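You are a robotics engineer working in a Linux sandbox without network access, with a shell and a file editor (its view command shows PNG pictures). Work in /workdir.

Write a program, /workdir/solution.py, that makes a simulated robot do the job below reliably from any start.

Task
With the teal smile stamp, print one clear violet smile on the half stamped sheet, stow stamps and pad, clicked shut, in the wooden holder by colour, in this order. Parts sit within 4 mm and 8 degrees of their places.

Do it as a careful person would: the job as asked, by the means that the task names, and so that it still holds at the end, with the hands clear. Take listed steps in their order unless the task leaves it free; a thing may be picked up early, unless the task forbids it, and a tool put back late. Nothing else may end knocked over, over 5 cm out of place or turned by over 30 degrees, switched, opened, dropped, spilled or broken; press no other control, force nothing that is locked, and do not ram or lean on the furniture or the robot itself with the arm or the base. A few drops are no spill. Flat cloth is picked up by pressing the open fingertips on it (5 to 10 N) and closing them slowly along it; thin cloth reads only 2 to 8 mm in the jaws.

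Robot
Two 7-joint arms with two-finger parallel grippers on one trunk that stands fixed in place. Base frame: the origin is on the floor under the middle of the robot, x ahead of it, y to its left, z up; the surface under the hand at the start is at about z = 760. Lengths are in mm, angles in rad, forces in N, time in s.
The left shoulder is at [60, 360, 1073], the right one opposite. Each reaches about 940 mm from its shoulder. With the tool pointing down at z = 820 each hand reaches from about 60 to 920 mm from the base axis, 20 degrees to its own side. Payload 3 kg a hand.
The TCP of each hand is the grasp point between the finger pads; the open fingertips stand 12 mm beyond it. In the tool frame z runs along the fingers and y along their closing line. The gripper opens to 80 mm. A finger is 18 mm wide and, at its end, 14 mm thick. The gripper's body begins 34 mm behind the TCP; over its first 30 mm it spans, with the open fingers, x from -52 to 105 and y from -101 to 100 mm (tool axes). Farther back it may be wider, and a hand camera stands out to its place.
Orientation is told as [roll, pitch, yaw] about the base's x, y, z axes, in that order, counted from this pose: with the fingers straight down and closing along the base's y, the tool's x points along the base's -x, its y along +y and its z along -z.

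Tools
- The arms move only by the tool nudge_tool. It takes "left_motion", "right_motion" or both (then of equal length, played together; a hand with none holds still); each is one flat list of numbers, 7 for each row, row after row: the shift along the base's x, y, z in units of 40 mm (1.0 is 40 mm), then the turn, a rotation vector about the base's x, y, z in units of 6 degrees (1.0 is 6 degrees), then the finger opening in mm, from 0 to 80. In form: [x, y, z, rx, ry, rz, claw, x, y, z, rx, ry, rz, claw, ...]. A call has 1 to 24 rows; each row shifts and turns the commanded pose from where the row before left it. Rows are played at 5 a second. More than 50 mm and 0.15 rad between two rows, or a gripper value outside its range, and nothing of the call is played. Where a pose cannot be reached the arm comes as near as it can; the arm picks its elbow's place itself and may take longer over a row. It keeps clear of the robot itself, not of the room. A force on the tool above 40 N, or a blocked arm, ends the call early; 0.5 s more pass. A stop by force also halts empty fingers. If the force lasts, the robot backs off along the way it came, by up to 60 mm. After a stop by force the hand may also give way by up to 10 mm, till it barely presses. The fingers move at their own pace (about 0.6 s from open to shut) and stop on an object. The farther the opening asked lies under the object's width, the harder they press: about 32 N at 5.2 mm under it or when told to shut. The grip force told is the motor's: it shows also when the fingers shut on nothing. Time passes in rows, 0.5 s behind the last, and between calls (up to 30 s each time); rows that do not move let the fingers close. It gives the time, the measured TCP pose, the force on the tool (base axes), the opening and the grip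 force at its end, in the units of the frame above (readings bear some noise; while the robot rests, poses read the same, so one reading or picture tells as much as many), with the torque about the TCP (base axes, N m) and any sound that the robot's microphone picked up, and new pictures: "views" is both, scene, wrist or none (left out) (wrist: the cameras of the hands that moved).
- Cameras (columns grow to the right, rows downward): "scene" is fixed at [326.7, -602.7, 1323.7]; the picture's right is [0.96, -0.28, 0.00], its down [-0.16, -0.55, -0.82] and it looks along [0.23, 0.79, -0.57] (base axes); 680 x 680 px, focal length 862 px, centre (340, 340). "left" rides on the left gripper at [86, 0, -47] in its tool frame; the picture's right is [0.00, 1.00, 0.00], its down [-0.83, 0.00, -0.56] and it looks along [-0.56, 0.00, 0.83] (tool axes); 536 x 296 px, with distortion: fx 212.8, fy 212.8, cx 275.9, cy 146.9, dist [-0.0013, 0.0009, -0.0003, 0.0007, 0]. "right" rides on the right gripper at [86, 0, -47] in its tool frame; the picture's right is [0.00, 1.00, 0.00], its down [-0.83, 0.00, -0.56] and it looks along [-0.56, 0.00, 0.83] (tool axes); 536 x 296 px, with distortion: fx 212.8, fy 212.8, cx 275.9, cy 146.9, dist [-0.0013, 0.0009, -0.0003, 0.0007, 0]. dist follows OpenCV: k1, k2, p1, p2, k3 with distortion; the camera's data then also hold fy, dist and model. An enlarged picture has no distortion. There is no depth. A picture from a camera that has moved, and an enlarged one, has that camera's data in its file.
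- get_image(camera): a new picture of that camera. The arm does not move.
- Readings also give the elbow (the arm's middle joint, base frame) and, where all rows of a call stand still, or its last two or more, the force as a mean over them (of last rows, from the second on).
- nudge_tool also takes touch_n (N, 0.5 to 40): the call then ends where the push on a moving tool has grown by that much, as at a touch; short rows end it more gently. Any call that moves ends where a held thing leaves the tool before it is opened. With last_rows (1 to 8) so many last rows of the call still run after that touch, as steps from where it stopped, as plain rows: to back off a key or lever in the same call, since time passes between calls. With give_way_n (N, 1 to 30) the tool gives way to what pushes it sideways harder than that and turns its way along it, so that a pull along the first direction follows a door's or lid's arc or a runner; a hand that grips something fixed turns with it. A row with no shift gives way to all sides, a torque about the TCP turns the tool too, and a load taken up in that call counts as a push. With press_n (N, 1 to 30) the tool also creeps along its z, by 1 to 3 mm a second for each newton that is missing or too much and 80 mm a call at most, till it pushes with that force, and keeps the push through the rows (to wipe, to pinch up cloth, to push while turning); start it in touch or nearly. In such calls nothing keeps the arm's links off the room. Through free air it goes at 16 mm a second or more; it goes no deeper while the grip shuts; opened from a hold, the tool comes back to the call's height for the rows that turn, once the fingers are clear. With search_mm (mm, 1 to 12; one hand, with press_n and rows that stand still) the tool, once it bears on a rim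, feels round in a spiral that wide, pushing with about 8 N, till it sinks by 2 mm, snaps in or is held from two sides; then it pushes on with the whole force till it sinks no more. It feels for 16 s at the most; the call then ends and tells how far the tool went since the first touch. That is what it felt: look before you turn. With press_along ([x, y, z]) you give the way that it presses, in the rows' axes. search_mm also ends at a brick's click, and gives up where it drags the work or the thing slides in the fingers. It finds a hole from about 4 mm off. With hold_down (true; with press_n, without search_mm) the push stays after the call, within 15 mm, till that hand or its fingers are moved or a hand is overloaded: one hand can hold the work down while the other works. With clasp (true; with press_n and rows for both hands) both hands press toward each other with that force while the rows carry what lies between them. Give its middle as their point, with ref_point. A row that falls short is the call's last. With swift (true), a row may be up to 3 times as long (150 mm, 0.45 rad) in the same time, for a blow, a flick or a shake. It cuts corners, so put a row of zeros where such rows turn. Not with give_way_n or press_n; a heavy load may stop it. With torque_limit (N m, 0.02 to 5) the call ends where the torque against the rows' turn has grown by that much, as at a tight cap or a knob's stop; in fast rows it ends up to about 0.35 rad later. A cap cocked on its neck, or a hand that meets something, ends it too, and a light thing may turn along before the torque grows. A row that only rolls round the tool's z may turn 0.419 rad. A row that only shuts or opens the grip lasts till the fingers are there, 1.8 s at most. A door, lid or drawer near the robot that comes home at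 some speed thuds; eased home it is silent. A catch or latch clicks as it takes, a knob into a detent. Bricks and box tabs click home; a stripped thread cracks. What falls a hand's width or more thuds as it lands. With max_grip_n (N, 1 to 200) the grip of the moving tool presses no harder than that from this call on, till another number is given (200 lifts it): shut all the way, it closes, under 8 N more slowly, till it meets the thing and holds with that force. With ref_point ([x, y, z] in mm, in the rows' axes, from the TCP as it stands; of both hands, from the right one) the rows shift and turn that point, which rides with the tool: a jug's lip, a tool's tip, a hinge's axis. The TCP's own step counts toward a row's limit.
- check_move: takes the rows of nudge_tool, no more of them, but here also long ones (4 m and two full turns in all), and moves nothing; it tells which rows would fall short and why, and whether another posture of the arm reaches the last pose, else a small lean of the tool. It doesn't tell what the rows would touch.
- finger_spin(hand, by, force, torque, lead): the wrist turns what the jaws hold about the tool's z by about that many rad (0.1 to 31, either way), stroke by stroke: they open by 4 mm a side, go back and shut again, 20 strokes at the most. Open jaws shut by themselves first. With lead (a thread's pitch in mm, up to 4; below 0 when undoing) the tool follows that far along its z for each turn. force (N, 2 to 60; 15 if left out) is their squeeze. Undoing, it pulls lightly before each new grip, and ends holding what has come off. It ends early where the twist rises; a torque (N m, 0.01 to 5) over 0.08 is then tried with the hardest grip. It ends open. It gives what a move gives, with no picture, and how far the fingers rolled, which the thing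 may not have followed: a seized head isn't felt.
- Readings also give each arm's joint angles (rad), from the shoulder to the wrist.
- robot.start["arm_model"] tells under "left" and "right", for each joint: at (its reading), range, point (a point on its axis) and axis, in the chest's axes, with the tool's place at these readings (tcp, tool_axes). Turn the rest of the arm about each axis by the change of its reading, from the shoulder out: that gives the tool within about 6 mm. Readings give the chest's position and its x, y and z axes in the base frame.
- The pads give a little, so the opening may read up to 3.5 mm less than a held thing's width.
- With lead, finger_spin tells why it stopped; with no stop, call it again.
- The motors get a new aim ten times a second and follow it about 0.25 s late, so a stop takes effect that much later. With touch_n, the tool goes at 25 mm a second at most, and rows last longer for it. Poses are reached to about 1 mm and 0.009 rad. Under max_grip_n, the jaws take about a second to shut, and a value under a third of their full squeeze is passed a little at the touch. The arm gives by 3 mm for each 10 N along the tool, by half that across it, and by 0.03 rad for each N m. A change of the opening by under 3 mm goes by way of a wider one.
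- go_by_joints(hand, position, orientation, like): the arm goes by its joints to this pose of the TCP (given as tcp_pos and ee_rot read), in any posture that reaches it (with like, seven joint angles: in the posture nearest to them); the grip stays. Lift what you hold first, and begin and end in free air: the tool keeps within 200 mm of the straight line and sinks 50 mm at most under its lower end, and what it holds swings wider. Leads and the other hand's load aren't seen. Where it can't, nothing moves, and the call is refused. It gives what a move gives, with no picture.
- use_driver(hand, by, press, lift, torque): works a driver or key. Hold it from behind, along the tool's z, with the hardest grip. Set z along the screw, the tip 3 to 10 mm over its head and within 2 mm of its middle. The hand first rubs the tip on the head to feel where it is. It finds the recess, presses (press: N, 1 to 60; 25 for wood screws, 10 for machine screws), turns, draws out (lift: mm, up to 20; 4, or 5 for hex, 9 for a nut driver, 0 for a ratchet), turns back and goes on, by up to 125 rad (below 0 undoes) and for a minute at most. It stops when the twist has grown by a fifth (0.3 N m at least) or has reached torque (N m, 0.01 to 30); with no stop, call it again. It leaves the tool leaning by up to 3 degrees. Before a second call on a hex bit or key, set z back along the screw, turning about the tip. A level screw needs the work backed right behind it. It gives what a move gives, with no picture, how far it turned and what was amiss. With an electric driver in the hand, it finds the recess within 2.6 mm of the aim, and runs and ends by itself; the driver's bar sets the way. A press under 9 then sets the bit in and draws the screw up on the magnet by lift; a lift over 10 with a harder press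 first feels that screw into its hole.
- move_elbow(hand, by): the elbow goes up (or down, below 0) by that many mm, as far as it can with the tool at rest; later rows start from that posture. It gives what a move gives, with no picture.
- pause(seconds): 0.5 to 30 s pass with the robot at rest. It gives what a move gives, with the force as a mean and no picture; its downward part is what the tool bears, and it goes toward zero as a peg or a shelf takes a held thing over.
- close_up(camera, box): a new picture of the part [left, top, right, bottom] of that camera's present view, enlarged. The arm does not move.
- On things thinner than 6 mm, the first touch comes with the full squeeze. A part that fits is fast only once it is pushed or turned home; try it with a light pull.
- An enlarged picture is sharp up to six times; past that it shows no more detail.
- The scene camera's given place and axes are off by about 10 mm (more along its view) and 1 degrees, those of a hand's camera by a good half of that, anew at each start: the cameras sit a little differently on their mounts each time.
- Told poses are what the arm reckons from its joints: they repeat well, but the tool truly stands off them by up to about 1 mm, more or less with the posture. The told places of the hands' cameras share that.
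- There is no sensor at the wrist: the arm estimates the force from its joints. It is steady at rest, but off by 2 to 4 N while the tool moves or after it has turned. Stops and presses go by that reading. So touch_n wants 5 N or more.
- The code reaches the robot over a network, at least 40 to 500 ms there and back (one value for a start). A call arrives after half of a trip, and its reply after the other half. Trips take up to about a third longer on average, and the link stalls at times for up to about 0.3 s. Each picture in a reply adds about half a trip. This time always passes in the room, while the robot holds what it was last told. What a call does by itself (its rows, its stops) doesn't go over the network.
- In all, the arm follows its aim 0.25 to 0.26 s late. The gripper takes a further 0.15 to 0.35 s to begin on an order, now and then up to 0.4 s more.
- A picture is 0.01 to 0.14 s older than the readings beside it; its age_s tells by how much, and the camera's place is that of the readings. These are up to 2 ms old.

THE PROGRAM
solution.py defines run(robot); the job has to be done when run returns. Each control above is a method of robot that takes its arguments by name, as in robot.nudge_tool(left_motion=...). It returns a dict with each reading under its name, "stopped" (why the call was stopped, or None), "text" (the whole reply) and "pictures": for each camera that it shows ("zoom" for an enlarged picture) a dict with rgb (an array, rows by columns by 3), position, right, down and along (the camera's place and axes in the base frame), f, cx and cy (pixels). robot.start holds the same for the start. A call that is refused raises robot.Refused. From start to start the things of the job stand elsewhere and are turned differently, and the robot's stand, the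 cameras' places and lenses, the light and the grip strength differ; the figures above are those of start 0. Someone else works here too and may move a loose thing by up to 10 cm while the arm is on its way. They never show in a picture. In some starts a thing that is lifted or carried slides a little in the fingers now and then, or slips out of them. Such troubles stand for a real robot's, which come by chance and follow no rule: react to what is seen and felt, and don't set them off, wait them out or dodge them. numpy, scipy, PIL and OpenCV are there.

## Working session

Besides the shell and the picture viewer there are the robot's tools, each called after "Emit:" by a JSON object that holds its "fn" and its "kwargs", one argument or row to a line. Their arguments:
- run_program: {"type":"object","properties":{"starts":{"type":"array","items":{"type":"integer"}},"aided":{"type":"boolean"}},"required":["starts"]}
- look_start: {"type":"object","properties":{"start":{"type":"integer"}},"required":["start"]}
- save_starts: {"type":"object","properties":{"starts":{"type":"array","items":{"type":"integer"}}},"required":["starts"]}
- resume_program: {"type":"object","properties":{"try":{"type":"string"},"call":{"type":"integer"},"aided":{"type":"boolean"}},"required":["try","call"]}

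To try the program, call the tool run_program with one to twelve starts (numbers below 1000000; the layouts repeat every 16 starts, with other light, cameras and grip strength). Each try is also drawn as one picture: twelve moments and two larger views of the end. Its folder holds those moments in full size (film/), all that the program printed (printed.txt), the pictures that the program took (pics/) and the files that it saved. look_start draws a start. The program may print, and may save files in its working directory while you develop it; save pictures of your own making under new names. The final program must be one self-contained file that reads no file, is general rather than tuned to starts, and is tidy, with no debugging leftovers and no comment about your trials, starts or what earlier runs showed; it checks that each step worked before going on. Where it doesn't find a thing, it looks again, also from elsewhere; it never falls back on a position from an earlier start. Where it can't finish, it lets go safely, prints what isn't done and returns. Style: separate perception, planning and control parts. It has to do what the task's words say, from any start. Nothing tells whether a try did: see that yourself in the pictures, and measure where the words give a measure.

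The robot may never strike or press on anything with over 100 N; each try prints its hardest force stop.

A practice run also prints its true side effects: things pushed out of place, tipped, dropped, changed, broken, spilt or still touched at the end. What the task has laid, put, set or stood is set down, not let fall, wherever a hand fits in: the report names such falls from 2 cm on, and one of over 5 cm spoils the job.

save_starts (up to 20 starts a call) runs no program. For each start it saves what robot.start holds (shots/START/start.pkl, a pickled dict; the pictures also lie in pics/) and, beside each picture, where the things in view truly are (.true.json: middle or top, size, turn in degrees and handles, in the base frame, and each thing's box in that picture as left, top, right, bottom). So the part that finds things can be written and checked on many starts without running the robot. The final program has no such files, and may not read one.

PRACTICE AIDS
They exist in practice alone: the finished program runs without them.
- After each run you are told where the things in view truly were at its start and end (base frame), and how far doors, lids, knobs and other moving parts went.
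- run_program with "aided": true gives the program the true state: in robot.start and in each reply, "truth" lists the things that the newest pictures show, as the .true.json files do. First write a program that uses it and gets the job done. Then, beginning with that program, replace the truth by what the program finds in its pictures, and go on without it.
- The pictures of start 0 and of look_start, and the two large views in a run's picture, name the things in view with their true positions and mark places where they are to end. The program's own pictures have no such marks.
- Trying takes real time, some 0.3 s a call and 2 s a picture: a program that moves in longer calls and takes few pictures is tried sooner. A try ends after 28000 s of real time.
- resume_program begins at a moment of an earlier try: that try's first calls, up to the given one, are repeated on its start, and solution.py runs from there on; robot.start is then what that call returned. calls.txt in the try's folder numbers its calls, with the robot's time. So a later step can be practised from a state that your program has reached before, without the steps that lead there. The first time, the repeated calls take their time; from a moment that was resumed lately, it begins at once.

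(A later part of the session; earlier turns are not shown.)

```bash
cd /workdir && cat src/35_plan.py; cat ex/dbg.py mk.sh
```

```text
# ======================================================================================
# Planning: grips, postures and paths
# ======================================================================================

# A site is where a handled thing is to be picked or put: any of the goals will do, each at its price.
# The hand looks at the target first, comes loaded or empty, and needs room for the opening.
Site = namedtuple("Site", "target goals prices opening loaded")
Visit = namedtuple("Visit", "cost goal hover look joints")
Hand = namedtuple("Hand", "arm body fingers load")

CARRY_HEIGHT = 56.0
NOTHING = np.zeros((0, 3))


def worry(gap, least, ample):
    """A cost that is 0 for an ample gap, 1 for the least allowed and endless below that."""
    return np.where(gap < least, np.inf, np.clip((ample - gap) / (ample - least), 0, 1) ** 2)


def stamp_grips():
    """Poses of a stamp in the tool frame, each with its price: upright is best, leaning reaches farther."""
    grips = []
    for degrees, height, depth in [(0, 29, 2), (-12, 29, 3), (12, 29, 3), (-22, 29, 3), (22, 30, 5), (-32, 29, 4),
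                                   (32, 32, 9), (-40, 31, 9), (-50, 31, 7), (-60, 32, 8)]:
        R = tool_axes(0, np.radians(degrees))
        grips.append((abs(degrees) / 25 + depth / 10, Pose(height * UP - depth * R[:, 2], R).inverse()))
    return grips


def lying_grips(shape):
    """Poses in the tool frame of a stamp that is taken off its side. Only the first grips can stand it up."""
    righting = [(0, np.pi, 21, 12), (2.5, np.pi, 16, 12)]
    shifting = [(6 + abs(degrees) / 15 + abs(below_top - 18) / 8, yaw, degrees, below_top)
                for yaw, degrees, below_top in itertools.product((0, np.pi), (0, -18, 18, -36), (18, 8, 28))]
    lying, grips = shape.tipped(LYING), []
    for price, yaw, degrees, below_top in righting + shifting:
        lean = np.radians(degrees)
        R, neck = tool_axes(yaw, lean), lying((shape.height - below_top) * UP)
        depth = (2.2 + 12 * np.cos(lean) + 9 * abs(np.sin(lean)) - neck[2]) / np.cos(lean)
        grips.append((price, Pose(neck - depth * R[:, 2], R).inverse() @ lying))
    return grips


def pushing_grips(stamp):
    """The pose in the tool frame of a stamp that has the shut fingertips on its top, if it stands at this pose."""
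    return [] if stamp.lying else [(0, Pose((STAMP.height + 12.3) * UP, FINGERS_DOWN).inverse())]


def box_grips(fingertips, across=0.0):
    """Poses in the tool frame of a box that is held across its width, with the fingertips at this height."""
    grips = []
    for degrees, along, yaw in itertools.product((0, -12, 12, -24, 24, -36), (0, -20, 20), (0, np.pi)):
        lean = np.radians(degrees)
        tool = Pose([along, across, fingertips + 12 * np.cos(lean) + 9 * abs(np.sin(lean))], tool_axes(yaw, lean))
        grips.append((abs(degrees) / 7 + abs(along) / 8, tool.inverse()))
    return grips


def turned(pose, symmetry):
    """The poses in which a thing with this symmetry fills the same place."""
    return [pose @ Pose.flat(0, 0, 0, yaw) for yaw in np.arange(0, 2 * np.pi - 0.01, symmetry or np.pi / 16)]


def standing_site(thing, spot, opening, tipped):
    """A site for standing a held thing down for a while. A stamp may be let go a little tipped: it rights itself."""
    tips = np.radians([0, -10, 10, -16, 16, -21, 21] if tipped else [0])
    yaws = np.arange(0, 2 * np.pi - 0.01, np.pi / 10)
    goals = [Pose.flat(*spot, yaw) @ thing.shape.tipped(tip) for tip in tips for yaw in yaws]
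    return Site(None, goals, np.repeat(50 * tips ** 2, len(yaws)), opening, True)


class Room:
    """What the arms have to keep clear of."""

    WALL_LEAD = 38.0

    def __init__(self, things):
        self.corner, self.things = None, things

    def others(self, spared=None):
        return [thing for thing in self.things if thing is not spared and thing.pose is not None]

    def wall_gap(self, points):
        x, y, _ = np.moveaxis(self.corner.inverse()(points), -1, 0)
        return np.minimum(corner_distance(np.stack([-self.WALL_LEAD - x, -y], -1)), TABLE_DEPTH + 10 - x)

    def table_gap(self, points, spared=None):
        """Distance from the table and from the things on it, exact up to 30 mm."""
        gap = points[..., 2] - TABLE_TOP
        for thing in self.others(spared):
            near = ((points - thing.pose.p) ** 2).sum(-1) < (thing.shape.radius + 30) ** 2
            gap[near] = np.minimum(gap[near], thing.shape.gap(thing.pose.inverse()(points[near])))
        return gap

    def filled(self, points, spared):
        """Which of these points lie inside the table or inside a thing."""
        inside = [thing.shape.contains(thing.pose.inverse()(points)) for thing in self.others(spared)]
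        return np.any([(self.corner.inverse()(points) * [-1, 1, 1] < 0).all(1), *inside], axis=0)

    def can_rest(self, thing, pose):
        """Whether there is room for a thing at this pose, and something under it."""
        foot = pose(thing.looks.marks[0][1])
        foot[:, 2] = pose(thing.shape.hull)[:, 2].min()
        return self.filled(foot - 2 * UP, thing).mean() > 0.15 and self.filled(foot + 4.5 * UP, thing).mean() < 0.5

    def free_spots(self, thing, near):
        """Places on the bare table that have room for a thing: the roomy ones near these points first."""
        spots = self.corner(grid(np.arange(80, 440, 25), np.arange(-850, -100, 25), [0]))
        gaps = [other.shape.gap(other.pose.inverse()(spots + 4.5 * UP)) for other in self.others(thing)]
        cost = 3 * worry(np.min(gaps, 0) - thing.shape.foot_radius, 8, 50)
        cost += np.linalg.norm((spots[:, None] - near)[..., :2], axis=2).mean(1) / 100
        return spots[np.argsort(cost)[:np.isfinite(cost).sum()]]


class Planner:
    """Chooses arms, grips, postures and paths. While one arm moves, the other is taken to be at rest."""

    SWIVELS = np.array([0, -0.4, 0.4, -0.9, 0.9])
    LOOK_SHIFTS = np.array([(0, 0, 0), (35, 0, 5), (-40, 0, 5), (60, 0, 40), (0, 0, 50), (-80, 0, 20),
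                            (10, 95, 10), (10, -95, 10), (35, 0, 120)], float)
    REGRIP_PRICE = 12.0

    def __init__(self, chains, mounts, room):
        self.chains, self.mounts, self.room = chains, mounts, room
        self.rests = {arm: chain.solve(chain.shoulder + np.array([[230.0, 0, 15]]), FINGERS_DOWN[None], 0)[0][0]
                      for arm, chain in chains.items()}
        self.resting = {arm: chain.spheres(chain.forward(self.rests[arm][None]))[0] for arm, chain in chains.items()}
        self.random = np.random.default_rng(0)
        self.shunned = np.zeros((0, 7))

    def shun(self, joints):
        """From now on, prefer other postures to this one."""
        self.shunned = np.vstack([self.shunned, joints])

    def _dislike(self, q):
        return 2 * np.exp(-((q[:, None] - self.shunned) ** 2).sum(2) / 0.2).sum(1)

    def hand(self, arm, opening, load=NOTHING):
        return Hand(arm, gripper_points(self.mounts[arm]), finger_points(opening), load)

    def tool_cost(self, hand, p, R, spared=None, floor=None):
        """For each tool pose: how near hand and load come to anything, or to a floor that they are to stay above."""
        cost = np.zeros(len(p))
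        for points, least, ample in ((hand.body, 4, 22), (hand.fingers, 1, 12), (hand.load, 6, 18)):
            if len(points):
                placed = points @ R.transpose(0, 2, 1) + p[:, None]
                cost += 3 * worry(self.room.wall_gap(placed).min(1), 6, 40)
                cost += 2 * worry(self.room.table_gap(placed, spared).min(1), least, ample)
                if floor:
                    cost += worry(placed[..., 2].min(1) - floor, 0, 8)
        return cost

    def arm_cost(self, arm, q, posture):
        """For each posture: how near it comes to the joints' ends, to full stretch, to the room and the other arm."""
        chain = self.chains[arm]
        centres, radii = chain.spheres(posture), chain.sphere_radii
        other = next(spheres for name, spheres in self.resting.items() if name != arm)
        apart = np.linalg.norm(centres[:, ::2, None] - other[::2], axis=3).min((1, 2))
        ends = np.minimum(q - chain.range[:, 0], chain.range[:, 1] - q).min(1)
        return (worry(ends, 0.1, 0.45) + 4 * worry(q[:, 3], 0.6, 1.2) + 2 * worry(apart, 140, 230)
                + 4 * worry((self.room.wall_gap(centres) - radii).min(1), 6, 55)
                + worry((centres[..., 2] - radii).min(1) - TABLE_TOP, 42, 75))

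    def blind_view(self, hand):
        """An empty picture of the hand's camera in the tool frame, with what fingers and load cover marked."""
        view = View({"rgb": np.zeros((148, 268, 3)), "f": 110.0, "cx": 134.0, "cy": 74.0}, self.mounts[hand.arm])
        for points in (*np.split(hand.fingers, 2), hand.load):
            if len(points):
                view.hide(points)
        return view

    def _looks(self, hand, hovers, R, thing, target):
        """For each hovering pose, the two best places to look at the target from, and their costs."""
        ahead = np.cross(R[:, :, 1], UP)
        shifts = self.LOOK_SHIFTS @ np.stack([ahead, R[:, :, 1], 0 * ahead + UP], 1)
        every_R = np.repeat(R, shifts.shape[1], 0)
        cost = np.max([self.tool_cost(hand, (hovers[:, None] + part * shifts).reshape(-1, 3), every_R, thing)
                       for part in (0.5, 1)], 0).reshape(shifts.shape[:2])
        cost += np.linalg.norm(self.LOOK_SHIFTS, axis=1) / 300
        looks = hovers[:, None] + shifts
        if target is not None:
            outline = target.pose(target.shape.edges(1000 * UP)[0])
            outline = outline[np.linspace(0, len(outline) - 1, 40).astype(int)]
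            local = (outline - looks.reshape(-1, 1, 3)) @ every_R
            cost += 4 * (1 - self.blind_view(hand).shows(local).mean(1)).reshape(cost.shape)
        best = np.argsort(cost, axis=1)[:, :2]
        return np.take_along_axis(looks, best[..., None], 1), np.take_along_axis(cost, best, 1)

    def visit(self, arm, thing, grip, site):
        """The cheapest way for this arm and grip to look at a site and come down on it, or None."""
        tools = [goal @ grip.inverse() for goal in site.goals]
        p, R = np.array([tool.p for tool in tools]), np.array([tool.R for tool in tools])
        bare, loaded = self.hand(arm, site.opening), self.hand(arm, site.opening, grip(thing.shape.hull))
        cost = site.prices + np.max([self.tool_cost(bare, p + height * UP, R, thing) for height in (0, 15, 35)], 0)
        goals = np.flatnonzero(np.isfinite(cost))
        if not len(goals):
            return None
        p, R, cost = p[goals], R[goals], cost[goals]
        lowest = (R[:, 2] @ np.vstack(loaded[1:]).T).min(1) + p[:, 2]
        hovers = p + np.outer(CARRY_HEIGHT + np.maximum(TABLE_TOP - lowest, 0), UP)
        looks, look_costs = self._looks(loaded if site.loaded else bare, hovers, R, thing, site.target)
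        tool, look, swivel = grid(range(len(p)), range(2), range(len(self.SWIVELS))).astype(int).T
        chain, R = self.chains[arm], R[tool]
        cost = cost[tool] + look_costs[tool, look]
        q, posture, miss = chain.solve(p[tool], R, self.SWIVELS[swivel])
        strain = self.arm_cost(arm, q, posture) + worry(-miss, -0.3, -0.1)
        cost += 0.5 * q[:, 2] ** 2 + 0.2 * q[:, 4] ** 2 + 0.03 * np.abs(q[:, 6])
        for stop in (hovers[tool], looks[tool, look]):
            before = q
            q, posture, miss = chain.follow(q, stop, R, 5)
            leap = np.abs(q - before).max(1)
            strain = np.maximum(strain, self.arm_cost(arm, q, posture) + worry(-miss, -0.3, -0.1) + worry(-leap, -1, -0.6))
        cost += self._dislike(q)
        best = np.argmin(cost + strain)
        if not np.isfinite(cost[best] + strain[best]):
            return None
        return Visit(cost[best] + strain[best], goals[tool[best]], Pose(hovers[tool[best]], R[best]),
                     Pose(looks[tool[best], look[best]], R[best]), q[best])

    def choose_grip(self, thing, grips, sites, busy=None):
        """The arm and grip that serve the sites best in their order, and how many they serve; or None."""
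        best, least = None, np.inf
        for (price, grip), arm in itertools.product(sorted(grips, key=lambda entry: entry[0]), ("right", "left")):
            total, served = price + 0.5 * (arm != busy), 0
            while served < len(sites) and total < least:
                visit = self.visit(arm, thing, grip, sites[served])
                if visit is None:
                    total += self.REGRIP_PRICE * (len(sites) - served) if served else np.inf
                    break
                total, served = total + visit.cost, served + 1
            if total < least:
                best, least = (arm, grip, served), total
        return best

    def viewpoint(self, hand, spot, yaws, lean, distance):
        """Pose and joints for a look at a spot, with the first of these yaws that suits the arm; or None."""
        mount = self.mounts[hand.arm]
        rank, swivel, _ = grid(range(len(yaws)), self.SWIVELS, [0]).T
        R = np.array([tool_axes(yaws[int(k)], lean) for k in rank])
        p = spot - R @ mount([0, 0, distance])
        q, posture, miss = self.chains[hand.arm].solve(p, R, swivel)
        cost = (self.arm_cost(hand.arm, q, posture) + worry(-miss, -0.3, -0.1) + 0.3 * rank + 0.5 * swivel ** 2
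                + 3 * self.tool_cost(hand, p, R, floor=TABLE_TOP + CARRY_HEIGHT) + self._dislike(q))
        best = cost.argmin()
        return (Pose(p[best], R[best]), q[best]) if np.isfinite(cost[best]) else None

    def _route_costs(self, hand, routes):
        """Short routes with ample room are cheap; a load is to stay low and over the table."""
        parts = np.linspace(0, 1, 40 // routes.shape[1] + 8)[1:, None]
        q = (routes[:, :-1, None] + parts * np.diff(routes, axis=1)[:, :, None]).reshape(-1, 7)
        posture = self.chains[hand.arm].forward(q)
        cost = self.arm_cost(hand.arm, q, posture).reshape(len(routes), -1)
        open_still = np.repeat(np.isfinite(cost).all(1), cost.shape[1])
        cost.reshape(-1)[open_still] += self.tool_cost(hand, posture.p[open_still], posture.R[open_still],
                                                       floor=TABLE_TOP + STAMP.height + 4)
        if len(hand.load):
            inward, _, height = self.room.corner.inverse()(posture.p).T
            cost += (np.clip((50 - inward) / 25, 0, 4) + np.clip((height - 120) / 60, 0, 3)).reshape(cost.shape)
        leaving = np.abs(q - routes[0, 0]).max(1).reshape(cost.shape) < 0.04
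        cost[leaving] = np.minimum(cost[leaving], 4)
        length = np.linalg.norm(np.diff(posture.p.reshape(len(routes), -1, 3), axis=1), axis=2).sum(1)
        return cost.max(1) + cost.mean(1) + length / 500 + 0.15 * routes.shape[1]

    def route(self, hand, start, end):
        """The postures to pass, on straight lines of the joints, from start to end; or None."""
        chain = self.chains[hand.arm]
        lifts = np.array([25.0, 60.0, 130.0])

        def lifted(q):
            now = chain.forward(q[None])
            return chain.follow(np.tile(q, (len(lifts), 1)), now.p + np.outer(lifts, UP), now.R)[0]

        def between(count, spread):
            share = np.clip(self.random.random((count, 1)) + self.random.normal(0, 0.25, (count, 7)), 0, 1)
            return start + share * (end - start) + self.random.normal(0, spread, (count, 7))

        def candidates():
            yield np.zeros((1, 0, 7))
            yield np.vstack([lifted(start), lifted((start + end) / 2), lifted(end)])[:, None]
            pairs = np.array(list(itertools.product(lifted(start), lifted(end))))
            yield pairs
            for spread in (0.15, 0.3, 0.3, 0.5, 0.5):
                yield between(60, spread)[:, None]
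                yield np.stack([between(60, spread), between(60, spread)], 1)
                ends = pairs[self.random.integers(len(pairs), size=60)]
                yield np.stack([ends[:, 0], between(60, spread), ends[:, 1]], 1)

        best, least = None, np.inf
        at_ends = self._route_costs(hand, np.array([[start, start], [end, end]])).max()
        for effort, stops in enumerate(candidates()):
            routes = np.concatenate([np.tile(start, (len(stops), 1, 1)), stops, np.tile(end, (len(stops), 1, 1))], 1)
            costs = self._route_costs(hand, routes)
            if costs.min() < least:
                best, least = routes[costs.argmin(), 1:], costs.min()
            if least < min(at_ends, 8) + 1.2 + 0.5 * effort:
                break
        return best


# ---- development hooks
import pickle,builtins,time,traceback,sys
_SHORT={'teal smile stamp':'teal stamp','pink wink stamp':'pink stamp','cream heart stamp':'cream stamp','cover of the teal stamp':'teal cover','cover of the pink stamp':'pink cover','cover of the cream stamp':'cream cover','violet ink pad':'pad','lid of the violet ink pad':'lid','wooden stamp holder':'holder','half stamped sheet':'sheet'}
_T={}; _F=[]; _O=[]; _S={'t':0}
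def print(*a): _O.append(f"{_S['t']:.0f} "+' '.join(str(x) for x in a).replace('-0.0,','0,').replace('.0,',',').replace('.0]',']').replace(', ',','))
def _sh(p): return np.round(p.p,1).tolist(),np.round(Rotation.from_matrix(p.R).as_euler('xyz',degrees=True),1).tolist()
def _hook(owner,name,after):
    old=getattr(owner,name) if owner else globals()[name]
    def new(*a,**k):
        r=old(*a,**k); after(r,*a,**k); return r
    setattr(owner,name,new) if owner else globals().__setitem__(name,new)
def _call(r,s,control,**k):
    _S['t']=r.get('t',_S['t'])
    for t in r.get('truth') or []: _T[_SHORT.get(t['name'],t['name'])]=t
    if r.get('heard'): print('   heard',r['heard'])
    if r.get('stopped') and 'as was asked' not in r['stopped']: print('!! STOP',control,r['stopped'][:200])
_hook(Link,'call',_call)
def _tr(n): t=_T.get(n); return (t['centre'],t.get('yaw'),t.get('tilt')) if t else ''
def _keep(tag,v,name=None,pose=None,shape=None):
    _F.append(dict(tag=f"{_S['t']:.0f} {tag}",rgb=v.rgb,f=v.f,c=v.centre,cam=(v.pose.p,v.pose.R),free=np.packbits(v.free),name=name,pose=pose and (pose.p,pose.R),shape=next((k for k,x in globals().items() if x is shape and k.isupper()),None),truth=dict(_T)))
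def _ex(r,s,thing,guess,*a,**k):
    p,sc,v=r; _keep(('' if sc>.5 else 'NO ')+thing.name,v,thing.name,p,thing.shape); _F[-1].update(guess=(guess.p,guess.R))
    print('   #%d'%(len(_F)-1),'see' if sc>.5 else 'NOT',thing.name,*_sh(p),'d %.1f sc %.2f col %.2f'%(np.linalg.norm(p.p-guess.p),sc,colour_match(v,thing.looks,p)),_tr(thing.name))
_hook(Worker,'examine',_ex)
_hook(None,'pin_down',lambda r,v,L,p: (_keep('pin',v,'pad',r,L.shape),print('   #%d pin'%(len(_F)-1),r is not p,np.round(r.p-p.p,1).tolist(),_tr('pad'))))
_hook(None,'is_blank',lambda r,v,spot: (_keep('blank',v),print('   blank',r)))
_hook(Worker,'_aside_visit',lambda r,s,o: print('aside',s.arm.held.name,*_sh(r[0].goals[r[1].goal])))
_hook(Worker,'release',lambda r,s,o: print('   released'))
_hook(Arm,'picture',lambda r,s: _keep('wide',r))
_hook(None,'inked_share',lambda r,v,spot: (_keep('smile',v),print('inked',r and round(float(r),2))))
_hook(None,'find_mount',lambda r,*a: print('   mount',*_sh(r[0]),'%.2f'%r[1]))
_hook(None,'find_corner',lambda r,*a: print('   corner',r and _sh(r)))
_hook(Planner,'choose_grip',lambda r,s,t,*a,**k: print('   grip',t.name,r and (r[0],int(round(np.degrees(np.arcsin(-r[1].inverse().R[2,0])))),np.round(r[1].inverse().p).tolist(),r[2])))
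_hook(Arm,'touch_down',lambda r,s,goal,*a,**k: print('   touch',np.round(s.pose.p-goal.p,1).tolist(),'w',s.width,_tr(s.held.name) if s.held else ''))
_hook(Arm,'press',lambda r,s,f,*a,**k: print('   press',f,np.round(r.p,1).tolist(),_tr(s.held.name) if s.held else ''))
def _ih(r,v,shape,g,down,doubt):
    n=r or g; _keep('held',v,'held',n,shape); _F[-1].update(before=(g.p,g.R),down=down)
    if r is not g or doubt: print('SLID #%d'%(len(_F)-1),doubt,r and (np.round(n.p-g.p,1).tolist(),np.round(np.degrees(turn_between(g.R,n.R))).tolist()))
_hook(None,'fit_in_hand',_ih)
_run=run
def run(robot):
    t0=time.process_time()
    try: _run(robot)
    except Exception: print('!! CRASH',traceback.format_exc())
    print('cpu %.0f'%(time.process_time()-t0))
    open('out.txt','w').write('\n'.join(_O)+'\n'); pickle.dump(_F,open('fits.pkl','wb'))
    builtins.print(' | '.join(l[:150] for l in _O if not l.split(' ',1)[1].startswith(('  ','done')))[-900:])
Job.SECONDS=1500
#!/bin/bash
cat src/*.py $1 > solution.py && python3 -c "import solution"
```

```bash
cd /workdir && ls runs | tail -22 | tr '\n' ' '; echo; cut -c1-170 runs/051_start217/out.txt | head -70
```

```text
049_start1 049_start11 049_start3 050_start0 050_start1 050_start11 050_start2 050_start208 050_start209 050_start210 050_start211 051_start215 051_start216 051_start217 051_start218 051_start219 051_start220 051_start221 051_start222 051_start223 052_start215 053_start219 
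0    mount [85.2,2.7,-48.9] [-33.4,0,89.9] 1.00
0    mount [81.3,0,-43.3] [-34,-0.2,90] 0.99
0    corner ([466.3,261,760],[0,0,0.8])
0    corner ([490.6,249,760],[0,0,0.3])
12    #2 see holder [754,49.4,760] [0,0,-104] d 1.4 sc 0.95 col 1.00 
12    #3 see pad [590.3,-145.4,760] [0,0,177] d 1.7 sc 1.00 col 1.00 
12    #4 see lid [736.4,-145.1,760] [0,0,-179.7] d 1.1 sc 0.96 col 1.00 
12    #5 see cream stamp [873.3,-49.7,760] [0,0,0.3] d 2.4 sc 0.83 col 1.00 
12    #6 see pink stamp [669.8,-75.2,760] [0,0,0.3] d 1.2 sc 0.75 col 1.00 
12    #7 see pink stamp [602.8,95.3,760] [0,0,0.3] d 9.8 sc 0.76 col 1.00 
12    #8 see teal stamp [749.2,-72.9,760] [0,0,0.3] d 1.3 sc 0.97 col 1.00 
12    #9 see teal cover [606.3,-58.8,760] [0,0,0.3] d 0.7 sc 0.96 col 1.00 
12    #10 NOT pink cover [668.7,-75.1,760] [0,0,0.3] d 2.6 sc 0.48 col 1.00 
12    #11 see cream cover [557.6,12.8,760] [0,0,0.3] d 0.5 sc 0.94 col 0.88 
12    #12 see sheet [675.5,-342,760] [0,0,7.3] d 2.2 sc 1.00 col 1.00 
12    #13 NOT pink cover [668.8,-75,760] [0,0,0.3] d 2.7 sc 0.49 col 1.00 
12    #14 NOT pink cover [668.7,-75,760] [0,0,0] d 1.3 sc 0.48 col 1.00 
12    #15 NOT pink cover [668.7,-74.9,760] [0,0,0] d 1.5 sc 0.47 col 1.00 
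12    #16 NOT pink cover [668.7,-75,760] [0,0,-0] d 1.4 sc 0.46 col 1.00 
20    #18 NOT pink cover [670.9,-74.6,760] [0,0,0.3] d 5.3 sc 0.46 col 1.00 
20    #19 NOT pink cover [650.7,-87.8,760] [0,0,0.3] d 2.9 sc 0.17 col 0.75 
20    #20 NOT pink cover [671,-74.5,760] [0,0,-0] d 0.9 sc 0.42 col 1.00 
20    #21 NOT pink cover [671,-74.5,760] [0,0,0] d 1.2 sc 0.39 col 1.00 
20    #22 NOT pink cover [671,-74.5,760] [0,0,0] d 5.9 sc 0.40 col 1.00 
24    #24 NOT pink cover [670,-75.6,760] [0,0,0.3] d 1.8 sc 0.40 col 1.00 
24    #25 NOT pink cover [670.9,-75.1,760] [0,0,0] d 7.2 sc 0.42 col 1.00 
24    #26 NOT pink cover [671,-75,760] [0,0,-0] d 7.5 sc 0.39 col 1.00 
28    #28 NOT pink cover [669.4,-75.6,760] [0,0,0.3] d 1.5 sc 0.38 col 1.00 
28    #29 NOT pink cover [667.1,-57.3,760] [0,0,0.3] d 4.1 sc 0.16 col 0.75 
28    #30 NOT pink cover [669.3,-75.5,760] [0,0,0] d 0.7 sc 0.39 col 1.00 
28    #31 NOT pink cover [669.4,-75.5,760] [0,0,0] d 3.4 sc 0.42 col 1.00 
28    #32 NOT pink cover [669.4,-75.5,760] [0,0,0] d 3.6 sc 0.43 col 1.00 
34    #34 NOT pink cover [667.3,-75.6,760] [0,0,0.3] d 2.4 sc 0.40 col 1.00 
34    #35 NOT pink cover [667.3,-75.6,760] [0,0,-0] d 4.1 sc 0.41 col 1.00 
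34    #36 NOT pink cover [670.5,-76.1,760] [0,0,-0] d 6.3 sc 0.39 col 1.00 
44    #39 NOT pink cover [668.5,-74.2,760] [0,0,0.3] d 0.7 sc 0.33 col 1.00 
44    #40 NOT pink cover [668.5,-74.3,760] [0,0,0] d 4.4 sc 0.38 col 1.00 
44    #41 NOT pink cover [668.6,-74.2,760] [0,0,0] d 4.3 sc 0.35 col 1.00 
44    #42 NOT pink cover [668.5,-74.3,760] [0,0,0] d 6.2 sc 0.38 col 1.00 
52    #44 NOT pink cover [698.2,130,760] [0,0,0.3] d 0.0 sc 0.00 col 0.00 
66    #46 see pink cover [669.8,-74.5,760] [0,0,0.3] d 0.7 sc 0.53 col 1.00 
66    #47 see pink cover [669.8,-74.6,760] [0,0,0] d 1.3 sc 0.53 col 1.00 
66    #48 see pink cover [669.9,-74.6,760] [0,0,-0] d 2.1 sc 0.57 col 1.00 
66    #49 see pink cover [669.9,-74.5,760] [0,0,0] d 3.9 sc 0.53 col 1.00 
73    #52 NOT pink cover [670.5,-74.7,760] [0,0,0.3] d 2.7 sc 0.40 col 1.00 
73    #53 NOT pink cover [670.5,-74.7,760] [0,0,-0] d 3.3 sc 0.40 col 1.00 
73    #54 NOT pink cover [670.4,-76.7,760] [0,0,-0] d 9.0 sc 0.37 col 1.00 
73    #55 NOT pink cover [670.8,-73.6,760] [0,0,-0] d 3.9 sc 0.33 col 1.00 
78    #57 NOT pink cover [669.4,-77.2,760] [0,0,0.3] d 3.1 sc 0.45 col 1.00 
78    #58 NOT pink cover [668.4,-54.2,760] [0,0,0.3] d 3.0 sc 0.20 col 0.75 
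78    #59 NOT pink cover [669.4,-77.2,760] [0,0,0] d 6.4 sc 0.46 col 1.00 
78    #60 NOT pink cover [669.3,-77.2,760] [0,0,-0] d 6.2 sc 0.41 col 1.00 
82    #62 NOT pink cover [668.8,-73.6,760] [0,0,0.3] d 0.7 sc 0.38 col 1.00 
82    #63 NOT pink cover [652.6,-76.6,760] [0,0,0.3] d 5.5 sc 0.28 col 0.65 
82    #64 NOT pink cover [669.1,-73.3,760] [0,0,-0] d 2.0 sc 0.42 col 1.00 
82    #65 NOT pink cover [669.1,-73.4,760] [0,0,0] d 1.1 sc 0.38 col 1.00 
82    #66 NOT pink cover [669.1,-73.3,760] [0,0,-0] d 2.8 sc 0.39 col 1.00 
92    #69 NOT pink cover [668.9,-73.1,760] [0,0,0.3] d 1.1 sc 0.42 col 1.00 
92    #70 NOT pink cover [668.8,-73,760] [0,0,0] d 1.4 sc 0.39 col 1.00 
92    #71 NOT pink cover [668.9,-73.2,760] [0,0,0] d 6.5 sc 0.44 col 1.00 
100 find a blank place: not found: pink cover
114    #74 NOT pink cover [669.2,-75.3,760] [0,0,0.3] d 3.2 sc 0.47 col 1.00 
114    #75 NOT pink cover [669.2,-75.4,760] [0,0,0.3] d 3.3 sc 0.49 col 1.00 
114    #76 NOT pink cover [669.2,-75.3,760] [0,0,-0] d 1.5 sc 0.49 col 1.00 
114    #77 NOT pink cover [669.3,-75.4,760] [0,0,-0] d 2.6 sc 0.47 col 1.00 
114    #78 NOT pink cover [669.2,-75.4,760] [0,0,-0] d 3.5 sc 0.50 col 1.00 
118    #80 NOT pink cover [671.5,-74.4,760] [0,0,0.3] d 5.9 sc 0.42 col 1.00 
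118    #81 NOT pink cover [651.6,-87.9,760] [0,0,0.3] d 3.7 sc 0.19 col 0.74 
118    #82 NOT pink cover [671.6,-74.5,760] [0,0,-0] d 2.2 sc 0.44 col 1.00 
118    #83 NOT pink cover [671.6,-74.5,760] [0,0,0] d 3.3 sc 0.43 col 1.00 
```

```bash
cd /workdir && cat src/25_things.py
```

```text
# ======================================================================================
# Perception: the things of the job and the search for them
# ======================================================================================

# marks: (paint, points) that show this paint; border: points beside the thing that do not show the first paint;
# symmetry: the turn about the upright after which it looks nearly the same, 0 for a round thing;
# cue: two sets of points that look alike only when the thing is taken the right way round;
# plain: whether the first paint alone gives its outline.
Looks = namedtuple("Looks", "shape marks border symmetry cue plain", defaults=[None, False])

SURE, LIKELY, PLAUSIBLE = 0.8, 0.64, 0.5


def stamp_looks(colour, shape):
    body = np.vstack([circle(9, 10), circle(3, 22, 3), circle(3, 32, 3)])
    return Looks(shape, [(colour, body)], circle(19, 10), 0)


def cover_looks(colour):
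    return Looks(COVER, [(colour, circle(9.5, 4))], circle(18, 4), 0)


def box_looks(shape, paint, x, y, middle, cue=None, plain=False):
    inner, outer = (rectangle(x + margin, y + margin, middle).points for margin in both_ways(5))
    return Looks(shape, [(paint, inner)], outer, np.pi, cue, plain)


LID_LOOKS = box_looks(LID, "white", 47, 29, 11 * UP,
                      [grid(both_ways(49.5), [y - 1, y, y + 1], [1.2, 2.4]) for y in (-26, -20)])
PAD_LOOKS = box_looks(PAD, "violet", 48, 32, 7 * UP,
                      [grid(np.linspace(-38, 38, 30), [y - 0.7, y, y + 0.7], [FELT_TOP]) for y in (25.2, 20.5)], True)
SHUT_PAD_LOOKS = box_looks(SHUT_PAD, "white", 47, 29, LID_SEAT(11 * UP))
SHEET_LOOKS = Looks(SHEET, [("paper", rectangle(141, 98, 0, 50).points)], rectangle(156, 112, 0, 50).points, np.pi)
HOLDER_LOOKS = Looks(HOLDER, [("violet", FRAME(grid(np.linspace(-52, 52, 7), both_ways(36), [4])))]
                     + [(colour, ring(circle(16.6, 6))) for colour, ring in RINGS.items()],
                     FRAME(rectangle(36, 20, 4 * UP).points), 2 * np.pi)


class Thing:
    """A thing of the job: how it looks and where it was last seen. Riders are things that sit on it."""

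    def __init__(self, name, looks, pose=None):
        self.name, self.looks, self.shape = name, looks, looks.shape
        self.pose, self.lost_at, self.riders = pose, None, {}

    def put(self, pose):
        self.pose, self.lost_at = pose, None
        for rider, offset in self.riders.items():
            rider.put(pose @ offset)

    def lose(self, place):
        self.pose, self.lost_at = None, np.array([*place[:2], TABLE_TOP])

    @property
    def fallen(self):
        """Whether it is small enough to fall, and is either lost or not flat on the table."""
        flat = self.pose is not None and self.pose.tilt < 0.02 and self.pose.p[2] < TABLE_TOP + 1
        return self.shape.foot_radius < 70 and not flat and (self.pose is not None or self.lost_at is not None)

    def rests(self):
        """How it may rest, against the table's top: once fallen, it may lie on its side or on something else."""
        if not self.fallen:
            return [Pose()]
        ways = [Pose(), self.shape.tipped(LYING)] if self.shape.height > 2 * self.shape.foot_radius else [Pose()]
        return [way.raised(level) for level in (0, FELT_TOP, BOARD_TOP, BOARD_TOP + 6.5) for way in ways]


def level_grid(frame, xs, ys):
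    return frame(grid(xs, ys, [0])).reshape(len(xs), len(ys), 3)


def end_of_wood(view):
    """The square corner at the table's level that has the most wood just inside its two edges and the least beyond."""
    xs, ys = np.arange(150, 1100, 4.0), np.arange(-700, 1000, 4.0)
    tone = view.paint("wood") * view.tones[..., 1]
    wood = np.float32(tone > 0.5 * np.median(np.r_[tone[tone > 0.5], 1])) * view.free
    x, y = np.meshgrid(np.arange(-400, 401, 4), np.arange(-400, 401, 4), indexing="ij")
    inward = np.minimum(x, -y)
    worth = np.select([inward > 12, inward > 0, inward > -16, (x > 0) | (inward > -60)], [0, 1, -1.5, -0.5]).astype(np.float32)
    corners = []
    for yaw in np.radians(np.arange(-24, 24.1, 1)):
        frame = Pose.flat(0, 0, TABLE_TOP, yaw)
        from_above = view.sample(wood, view.project(level_grid(frame, xs, ys)))
        scores = cv2.filter2D(from_above, -1, worth, borderType=cv2.BORDER_CONSTANT)
        i, j = np.unravel_index(scores.argmax(), scores.shape)
        corners.append((scores.max(), frame @ Pose([xs[i], ys[j], 0])))
    return max(corners, key=lambda entry: entry[0])[1]


def find_corner(view):
    """The table's front corner at the wall (x runs into the table, y into the wall), or None."""
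    fit = fit_shape([view], TABLE_CORNER, end_of_wood(view), [9, 9, 0.01, 1e-4, 1e-4, 0.03], (8, 6, 4, 2))
    beyond = (grid([-20], np.arange(-400, 0, 20), [0]), grid(np.arange(0, 400, 20), [20], [0]))
    both_edges = all(view.shows(fit.pose(points)).mean() > 0.35 for points in beyond)
    return fit.pose if both_edges and fit.support > 0.62 else None


def colour_match(view, looks, pose):
    """From 0 to 1: how well the picture shows the thing's colours where they belong at this pose."""
    shares = []
    for paint, points in looks.marks:
        points = pose(points)[view.shows(pose(points))]
        if len(points):
            shares.append(view.sample(view.paint(paint), view.project(points)).mean())
    return np.mean(shares) if shares else 0.0


def poses_by_colour(view, looks, corner, rest):
    """The poses on the table, best first, at which the picture shows the thing's colours."""
    cell, rim = 3.0, 66
    xs, ys = np.arange(0, TABLE_DEPTH, cell), np.arange(-900, 0, cell)
    maps, weight = {}, 1 if looks.symmetry else view.standing_out

    def share(paint, points):
        total = np.zeros((len(xs), len(ys)), np.float32)
        for i, j, k in np.round(points / cell).astype(int):
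            if (paint, k) not in maps:
                cells = level_grid(corner.raised(k * cell), xs, ys)
                match = view.sample(weight * view.paint(paint), view.project(cells))
                maps[paint, k] = np.pad(match * view.shows(cells), rim)
            total += maps[paint, k][rim + i:rim + i + len(xs), rim + j:rim + j + len(ys)]
        return total / len(points)

    period = 2 * np.pi if rest.tilt > 0.1 else looks.symmetry
    turns = [Pose.flat(0, 0, 0, yaw) @ rest for yaw in np.arange(0, max(period, 0.01), 7 / looks.shape.radius)]
    scores = np.array([np.mean([share(paint, pose(points)) for paint, points in looks.marks], 0)
                       - 0.7 * share(looks.marks[0][0], pose(looks.border)) for pose in turns])
    scores = np.array([cv2.blur(score, (3, 3)) for score in scores])
    best, poses = scores.max(0), []
    while len(poses) < 6 and best.max() > 0.15:
        i, j = np.unravel_index(best.argmax(), best.shape)
        poses.append(corner @ turns[scores[:, i, j].argmax()].shifted([xs[i], ys[j], 0]))
        cv2.circle(best, (int(j), int(i)), int(max(20, 0.5 * looks.shape.radius) / cell), 0, -1)
    return poses


def poses_by_outline(view, looks, corner, rest):
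    """The poses on the bare table, best first, at which the picture shows the outline of a small round thing."""
    if rest(looks.shape.hull)[:, 2].min() > 1:
        return []
    tiles = corner(grid(np.arange(20, TABLE_DEPTH, 44), np.arange(-880, 0, 44), [0]))
    yaws = np.arange(0, 2 * np.pi, 0.63) if rest.tilt > 0.1 else [0]
    poses = [Pose.flat(*tile, yaw) @ rest for tile in tiles[view.shows(tiles)] for yaw in yaws]
    return [pose for score, pose in slide_to_edges(view, looks.shape, poses, 24) if score > 0.22]


def promise(view, looks, pose):
    """A rough score for ranking the guesses from a wide picture."""
    return best_shift(view, looks.shape, pose, 6)[1] + colour_match(view, looks, pose)


def in_plain_sight(view, shape, pose):
    """Whether the picture shows most of a thing at this pose, and not at a grazing angle."""
    return view.trace(shape, pose)[3] > 0.55 and unit(view.pose.p - pose.p)[2] > 0.42


def right_way_round(view, looks, pose):
    """The pose, or the pose turned by half a turn where the picture clearly shows the thing that way round."""
    if looks.cue is None:
        return pose
    ways = [pose, pose @ Pose.flat(0, 0, 0, np.pi)]
    unlike = []
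    for way in ways:
        shown = view.shows(way(looks.cue[0])) & view.shows(way(looks.cue[1]))
        if shown.mean() < 0.3:
            return pose
        first, second = (np.log(view.sample(view.tones, view.project(way(points[shown])))[0] + 0.05).mean(0)
                         for points in looks.cue)
        change = first - second
        unlike.append(np.ptp(change) + 0.3 * abs(change.mean()))
    return ways[int(unlike[0] > 1.6 * unlike[1] + 0.04)]


def fit_askew(view, shape, level):
    """The pose of a thing that may rest on something else: that of the level fit, unless another fits far better."""
    starts = [level.pose.turned_about(level.pose(shape.middle), tip).raised(height)
              for tip in circle(0.15, 0, 4) for height in (-3, 5)]
    fits = [fit_shape([view], shape, start, [8, 8, 5, 0.15, 0.15, 0.15], (7, 5, 3, 2, 1.2, 0.7, 0.4)) for start in starts]
    best = max(fits, key=lambda fit: fit.support)
    heights = best.pose(shape.hull)[:, 2]
    differs = np.abs(heights - level.pose(shape.hull)[:, 2]).max() > 4
    fits_well = best.support > level.support + 0.15 and backing(view, shape, best.pose) > SURE
    return best.pose if differs and fits_well and -4 < heights.min() - TABLE_TOP < 30 else level.pose


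def recognise(view, looks, guess, fallen):
    """The pose near the guess that fits a close-up best, and from 0 to 1 how well. A fallen thing may lie askew."""
    shape = looks.shape
    swing = 3.0 / shape.radius if looks.symmetry or guess.lying else 0.0
    yaws = np.arange(0, 2 * np.pi, 0.14) if guess.lying else np.unique(swing * np.linspace(-3, 3, 13))
    if fallen and looks.symmetry == np.pi:
        yaws = np.r_[yaws, yaws + np.pi]
    guesses = [guess.turned_about(guess(shape.middle), yaw * UP) for yaw in yaws]
    start = slide_to_edges(view, shape, guesses, 12 if guess.lying else 7)[0][1]
    fit = fit_shape([view], shape, start, [6, 6, 0.01, 1e-4, 1e-4, swing + 1e-6])
    pose = fit_askew(view, shape, fit) if fallen and swing and fit.support < SURE else fit.pose
    if colour_match(view, looks, pose) < 0.5:
        return pose, 0.0
    return right_way_round(view, looks, pose), backing(view, shape, pose)


def pin_down(view, looks, pose):
    """The pose of a plain thing, shifted to fit the part of its outline that a very near picture shows."""
    silhouette = view.silhouette(looks.marks[0][0])
    fit = fit_shape([silhouette], looks.shape, pose, [3, 3, 0.01, 1e-4, 1e-4, 1e-4], (5, 5, 3, 2))
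    return fit.pose if fit.seen > 0.1 and fit.support > 0.5 else pose


def fit_in_hand(view, shape, grip, down, doubt):
    """How a held thing sits in the fingers, from a close-up in the tool frame; None if that is not to be made out."""
    kept = fit_shape([view], shape, grip, [0.3, 0.05, 0.3, 1e-4, 1e-4, 1e-4], (1.0, 0.6, 0.4))
    if not doubt and backing(view, shape, kept.pose) > 0.7 and shape.displacement(grip, kept.pose) < 1.5:
        return grip
    slides = [grip.turned_about([0, 0, 8], [0, pitch, 0]).shifted(depth * down + [aside, 0, 0])
              for depth, aside, pitch in grid(np.arange(-2, 19, 2), [-2, 0, 2], np.linspace(-0.6, 0.6, 13))]
    slides.sort(key=lambda slide: -best_shift(view, shape, slide, 1.2)[1])
    fits = [fit_shape([view], shape, slide, [1, 0.1, 1, 0.005, 0.03, 0.002], (2, 1.2, 0.7, 0.4)) for slide in slides[:8]]
    best = max(fits, key=lambda fit: fit.support - 0.003 * shape.displacement(grip, fit.pose))
    if best.support < kept.support + 0.12 or shape.displacement(grip, best.pose) < 1.5:
        return grip if backing(view, shape, kept.pose) > PLAUSIBLE else None
    return best.pose if backing(view, shape, best.pose) > LIKELY else None


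def ink_map(view, frame, xs, ys):
    """On a grid in this frame: how much bluer than the paper around it each cell is, and whether it is in view."""
    cells = level_grid(frame, xs, ys)
    tones = np.log(view.sample(view.tones, view.project(cells)) + 0.05)
    shown = view.shows(cells)
    blueness = np.where(shown, np.maximum(tones[..., 2] - tones[..., 1], -0.1), 9).astype(np.float32)
    size = int(24 / (xs[1] - xs[0])) | 1
    paper = cv2.morphologyEx(cv2.medianBlur(blueness, 5), cv2.MORPH_OPEN, np.ones((size, size), np.uint8))
    return np.where(shown, blueness - paper, 0), shown


def blank_spots(view, sheet):
    """Places on the sheet, in its own frame and best first, that lie well away from ink and from its edges."""
    xs, ys = np.arange(-144, 145.0), np.arange(-100, 101.0)
    ink, shown = ink_map(view, sheet, xs, ys)
    blank = np.pad((shown & (cv2.blur(ink, (3, 3)) < 0.06)).astype(np.uint8), 1)
    room = cv2.distanceTransform(blank, cv2.DIST_L2, 5)[1:-1, 1:-1]
    merit = np.where(room > 20, cv2.GaussianBlur(room, (0, 0), 25), 0)[::8, ::8].ravel()
    order = np.argsort(-merit)
    return grid(xs[::8], ys[::8], [0])[order[merit[order] > 0]]


def is_blank(view, spot):
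    """Whether what the picture shows around this spot is paper without ink."""
    steps = np.arange(-22, 22.1, 0.5)
    ink, shown = ink_map(view, Pose(spot), steps, steps)
    paper = view.sample(view.paint("paper"), view.project(level_grid(Pose(spot), steps, steps)))
    return shown.any() and paper[shown].mean() > 0.6 and (ink[shown] > 0.12).mean() < 0.08


def inked_share(view, spot):
    """The greatest share of a stamp's foot near this spot that shows ink, or None if the spot is not in view."""
    steps = np.arange(-32, 32.1, 0.4)
    ink, shown = ink_map(view, Pose(spot), steps, steps)
    distance = np.hypot(steps[:, None], steps)
    foot = distance < 11
    shares = cv2.filter2D((ink > 0.1).astype(np.float32), -1, foot / foot.sum(), borderType=cv2.BORDER_CONSTANT)
    return shares[distance < 20].max() if shown[foot].mean() > 0.9 else None
```

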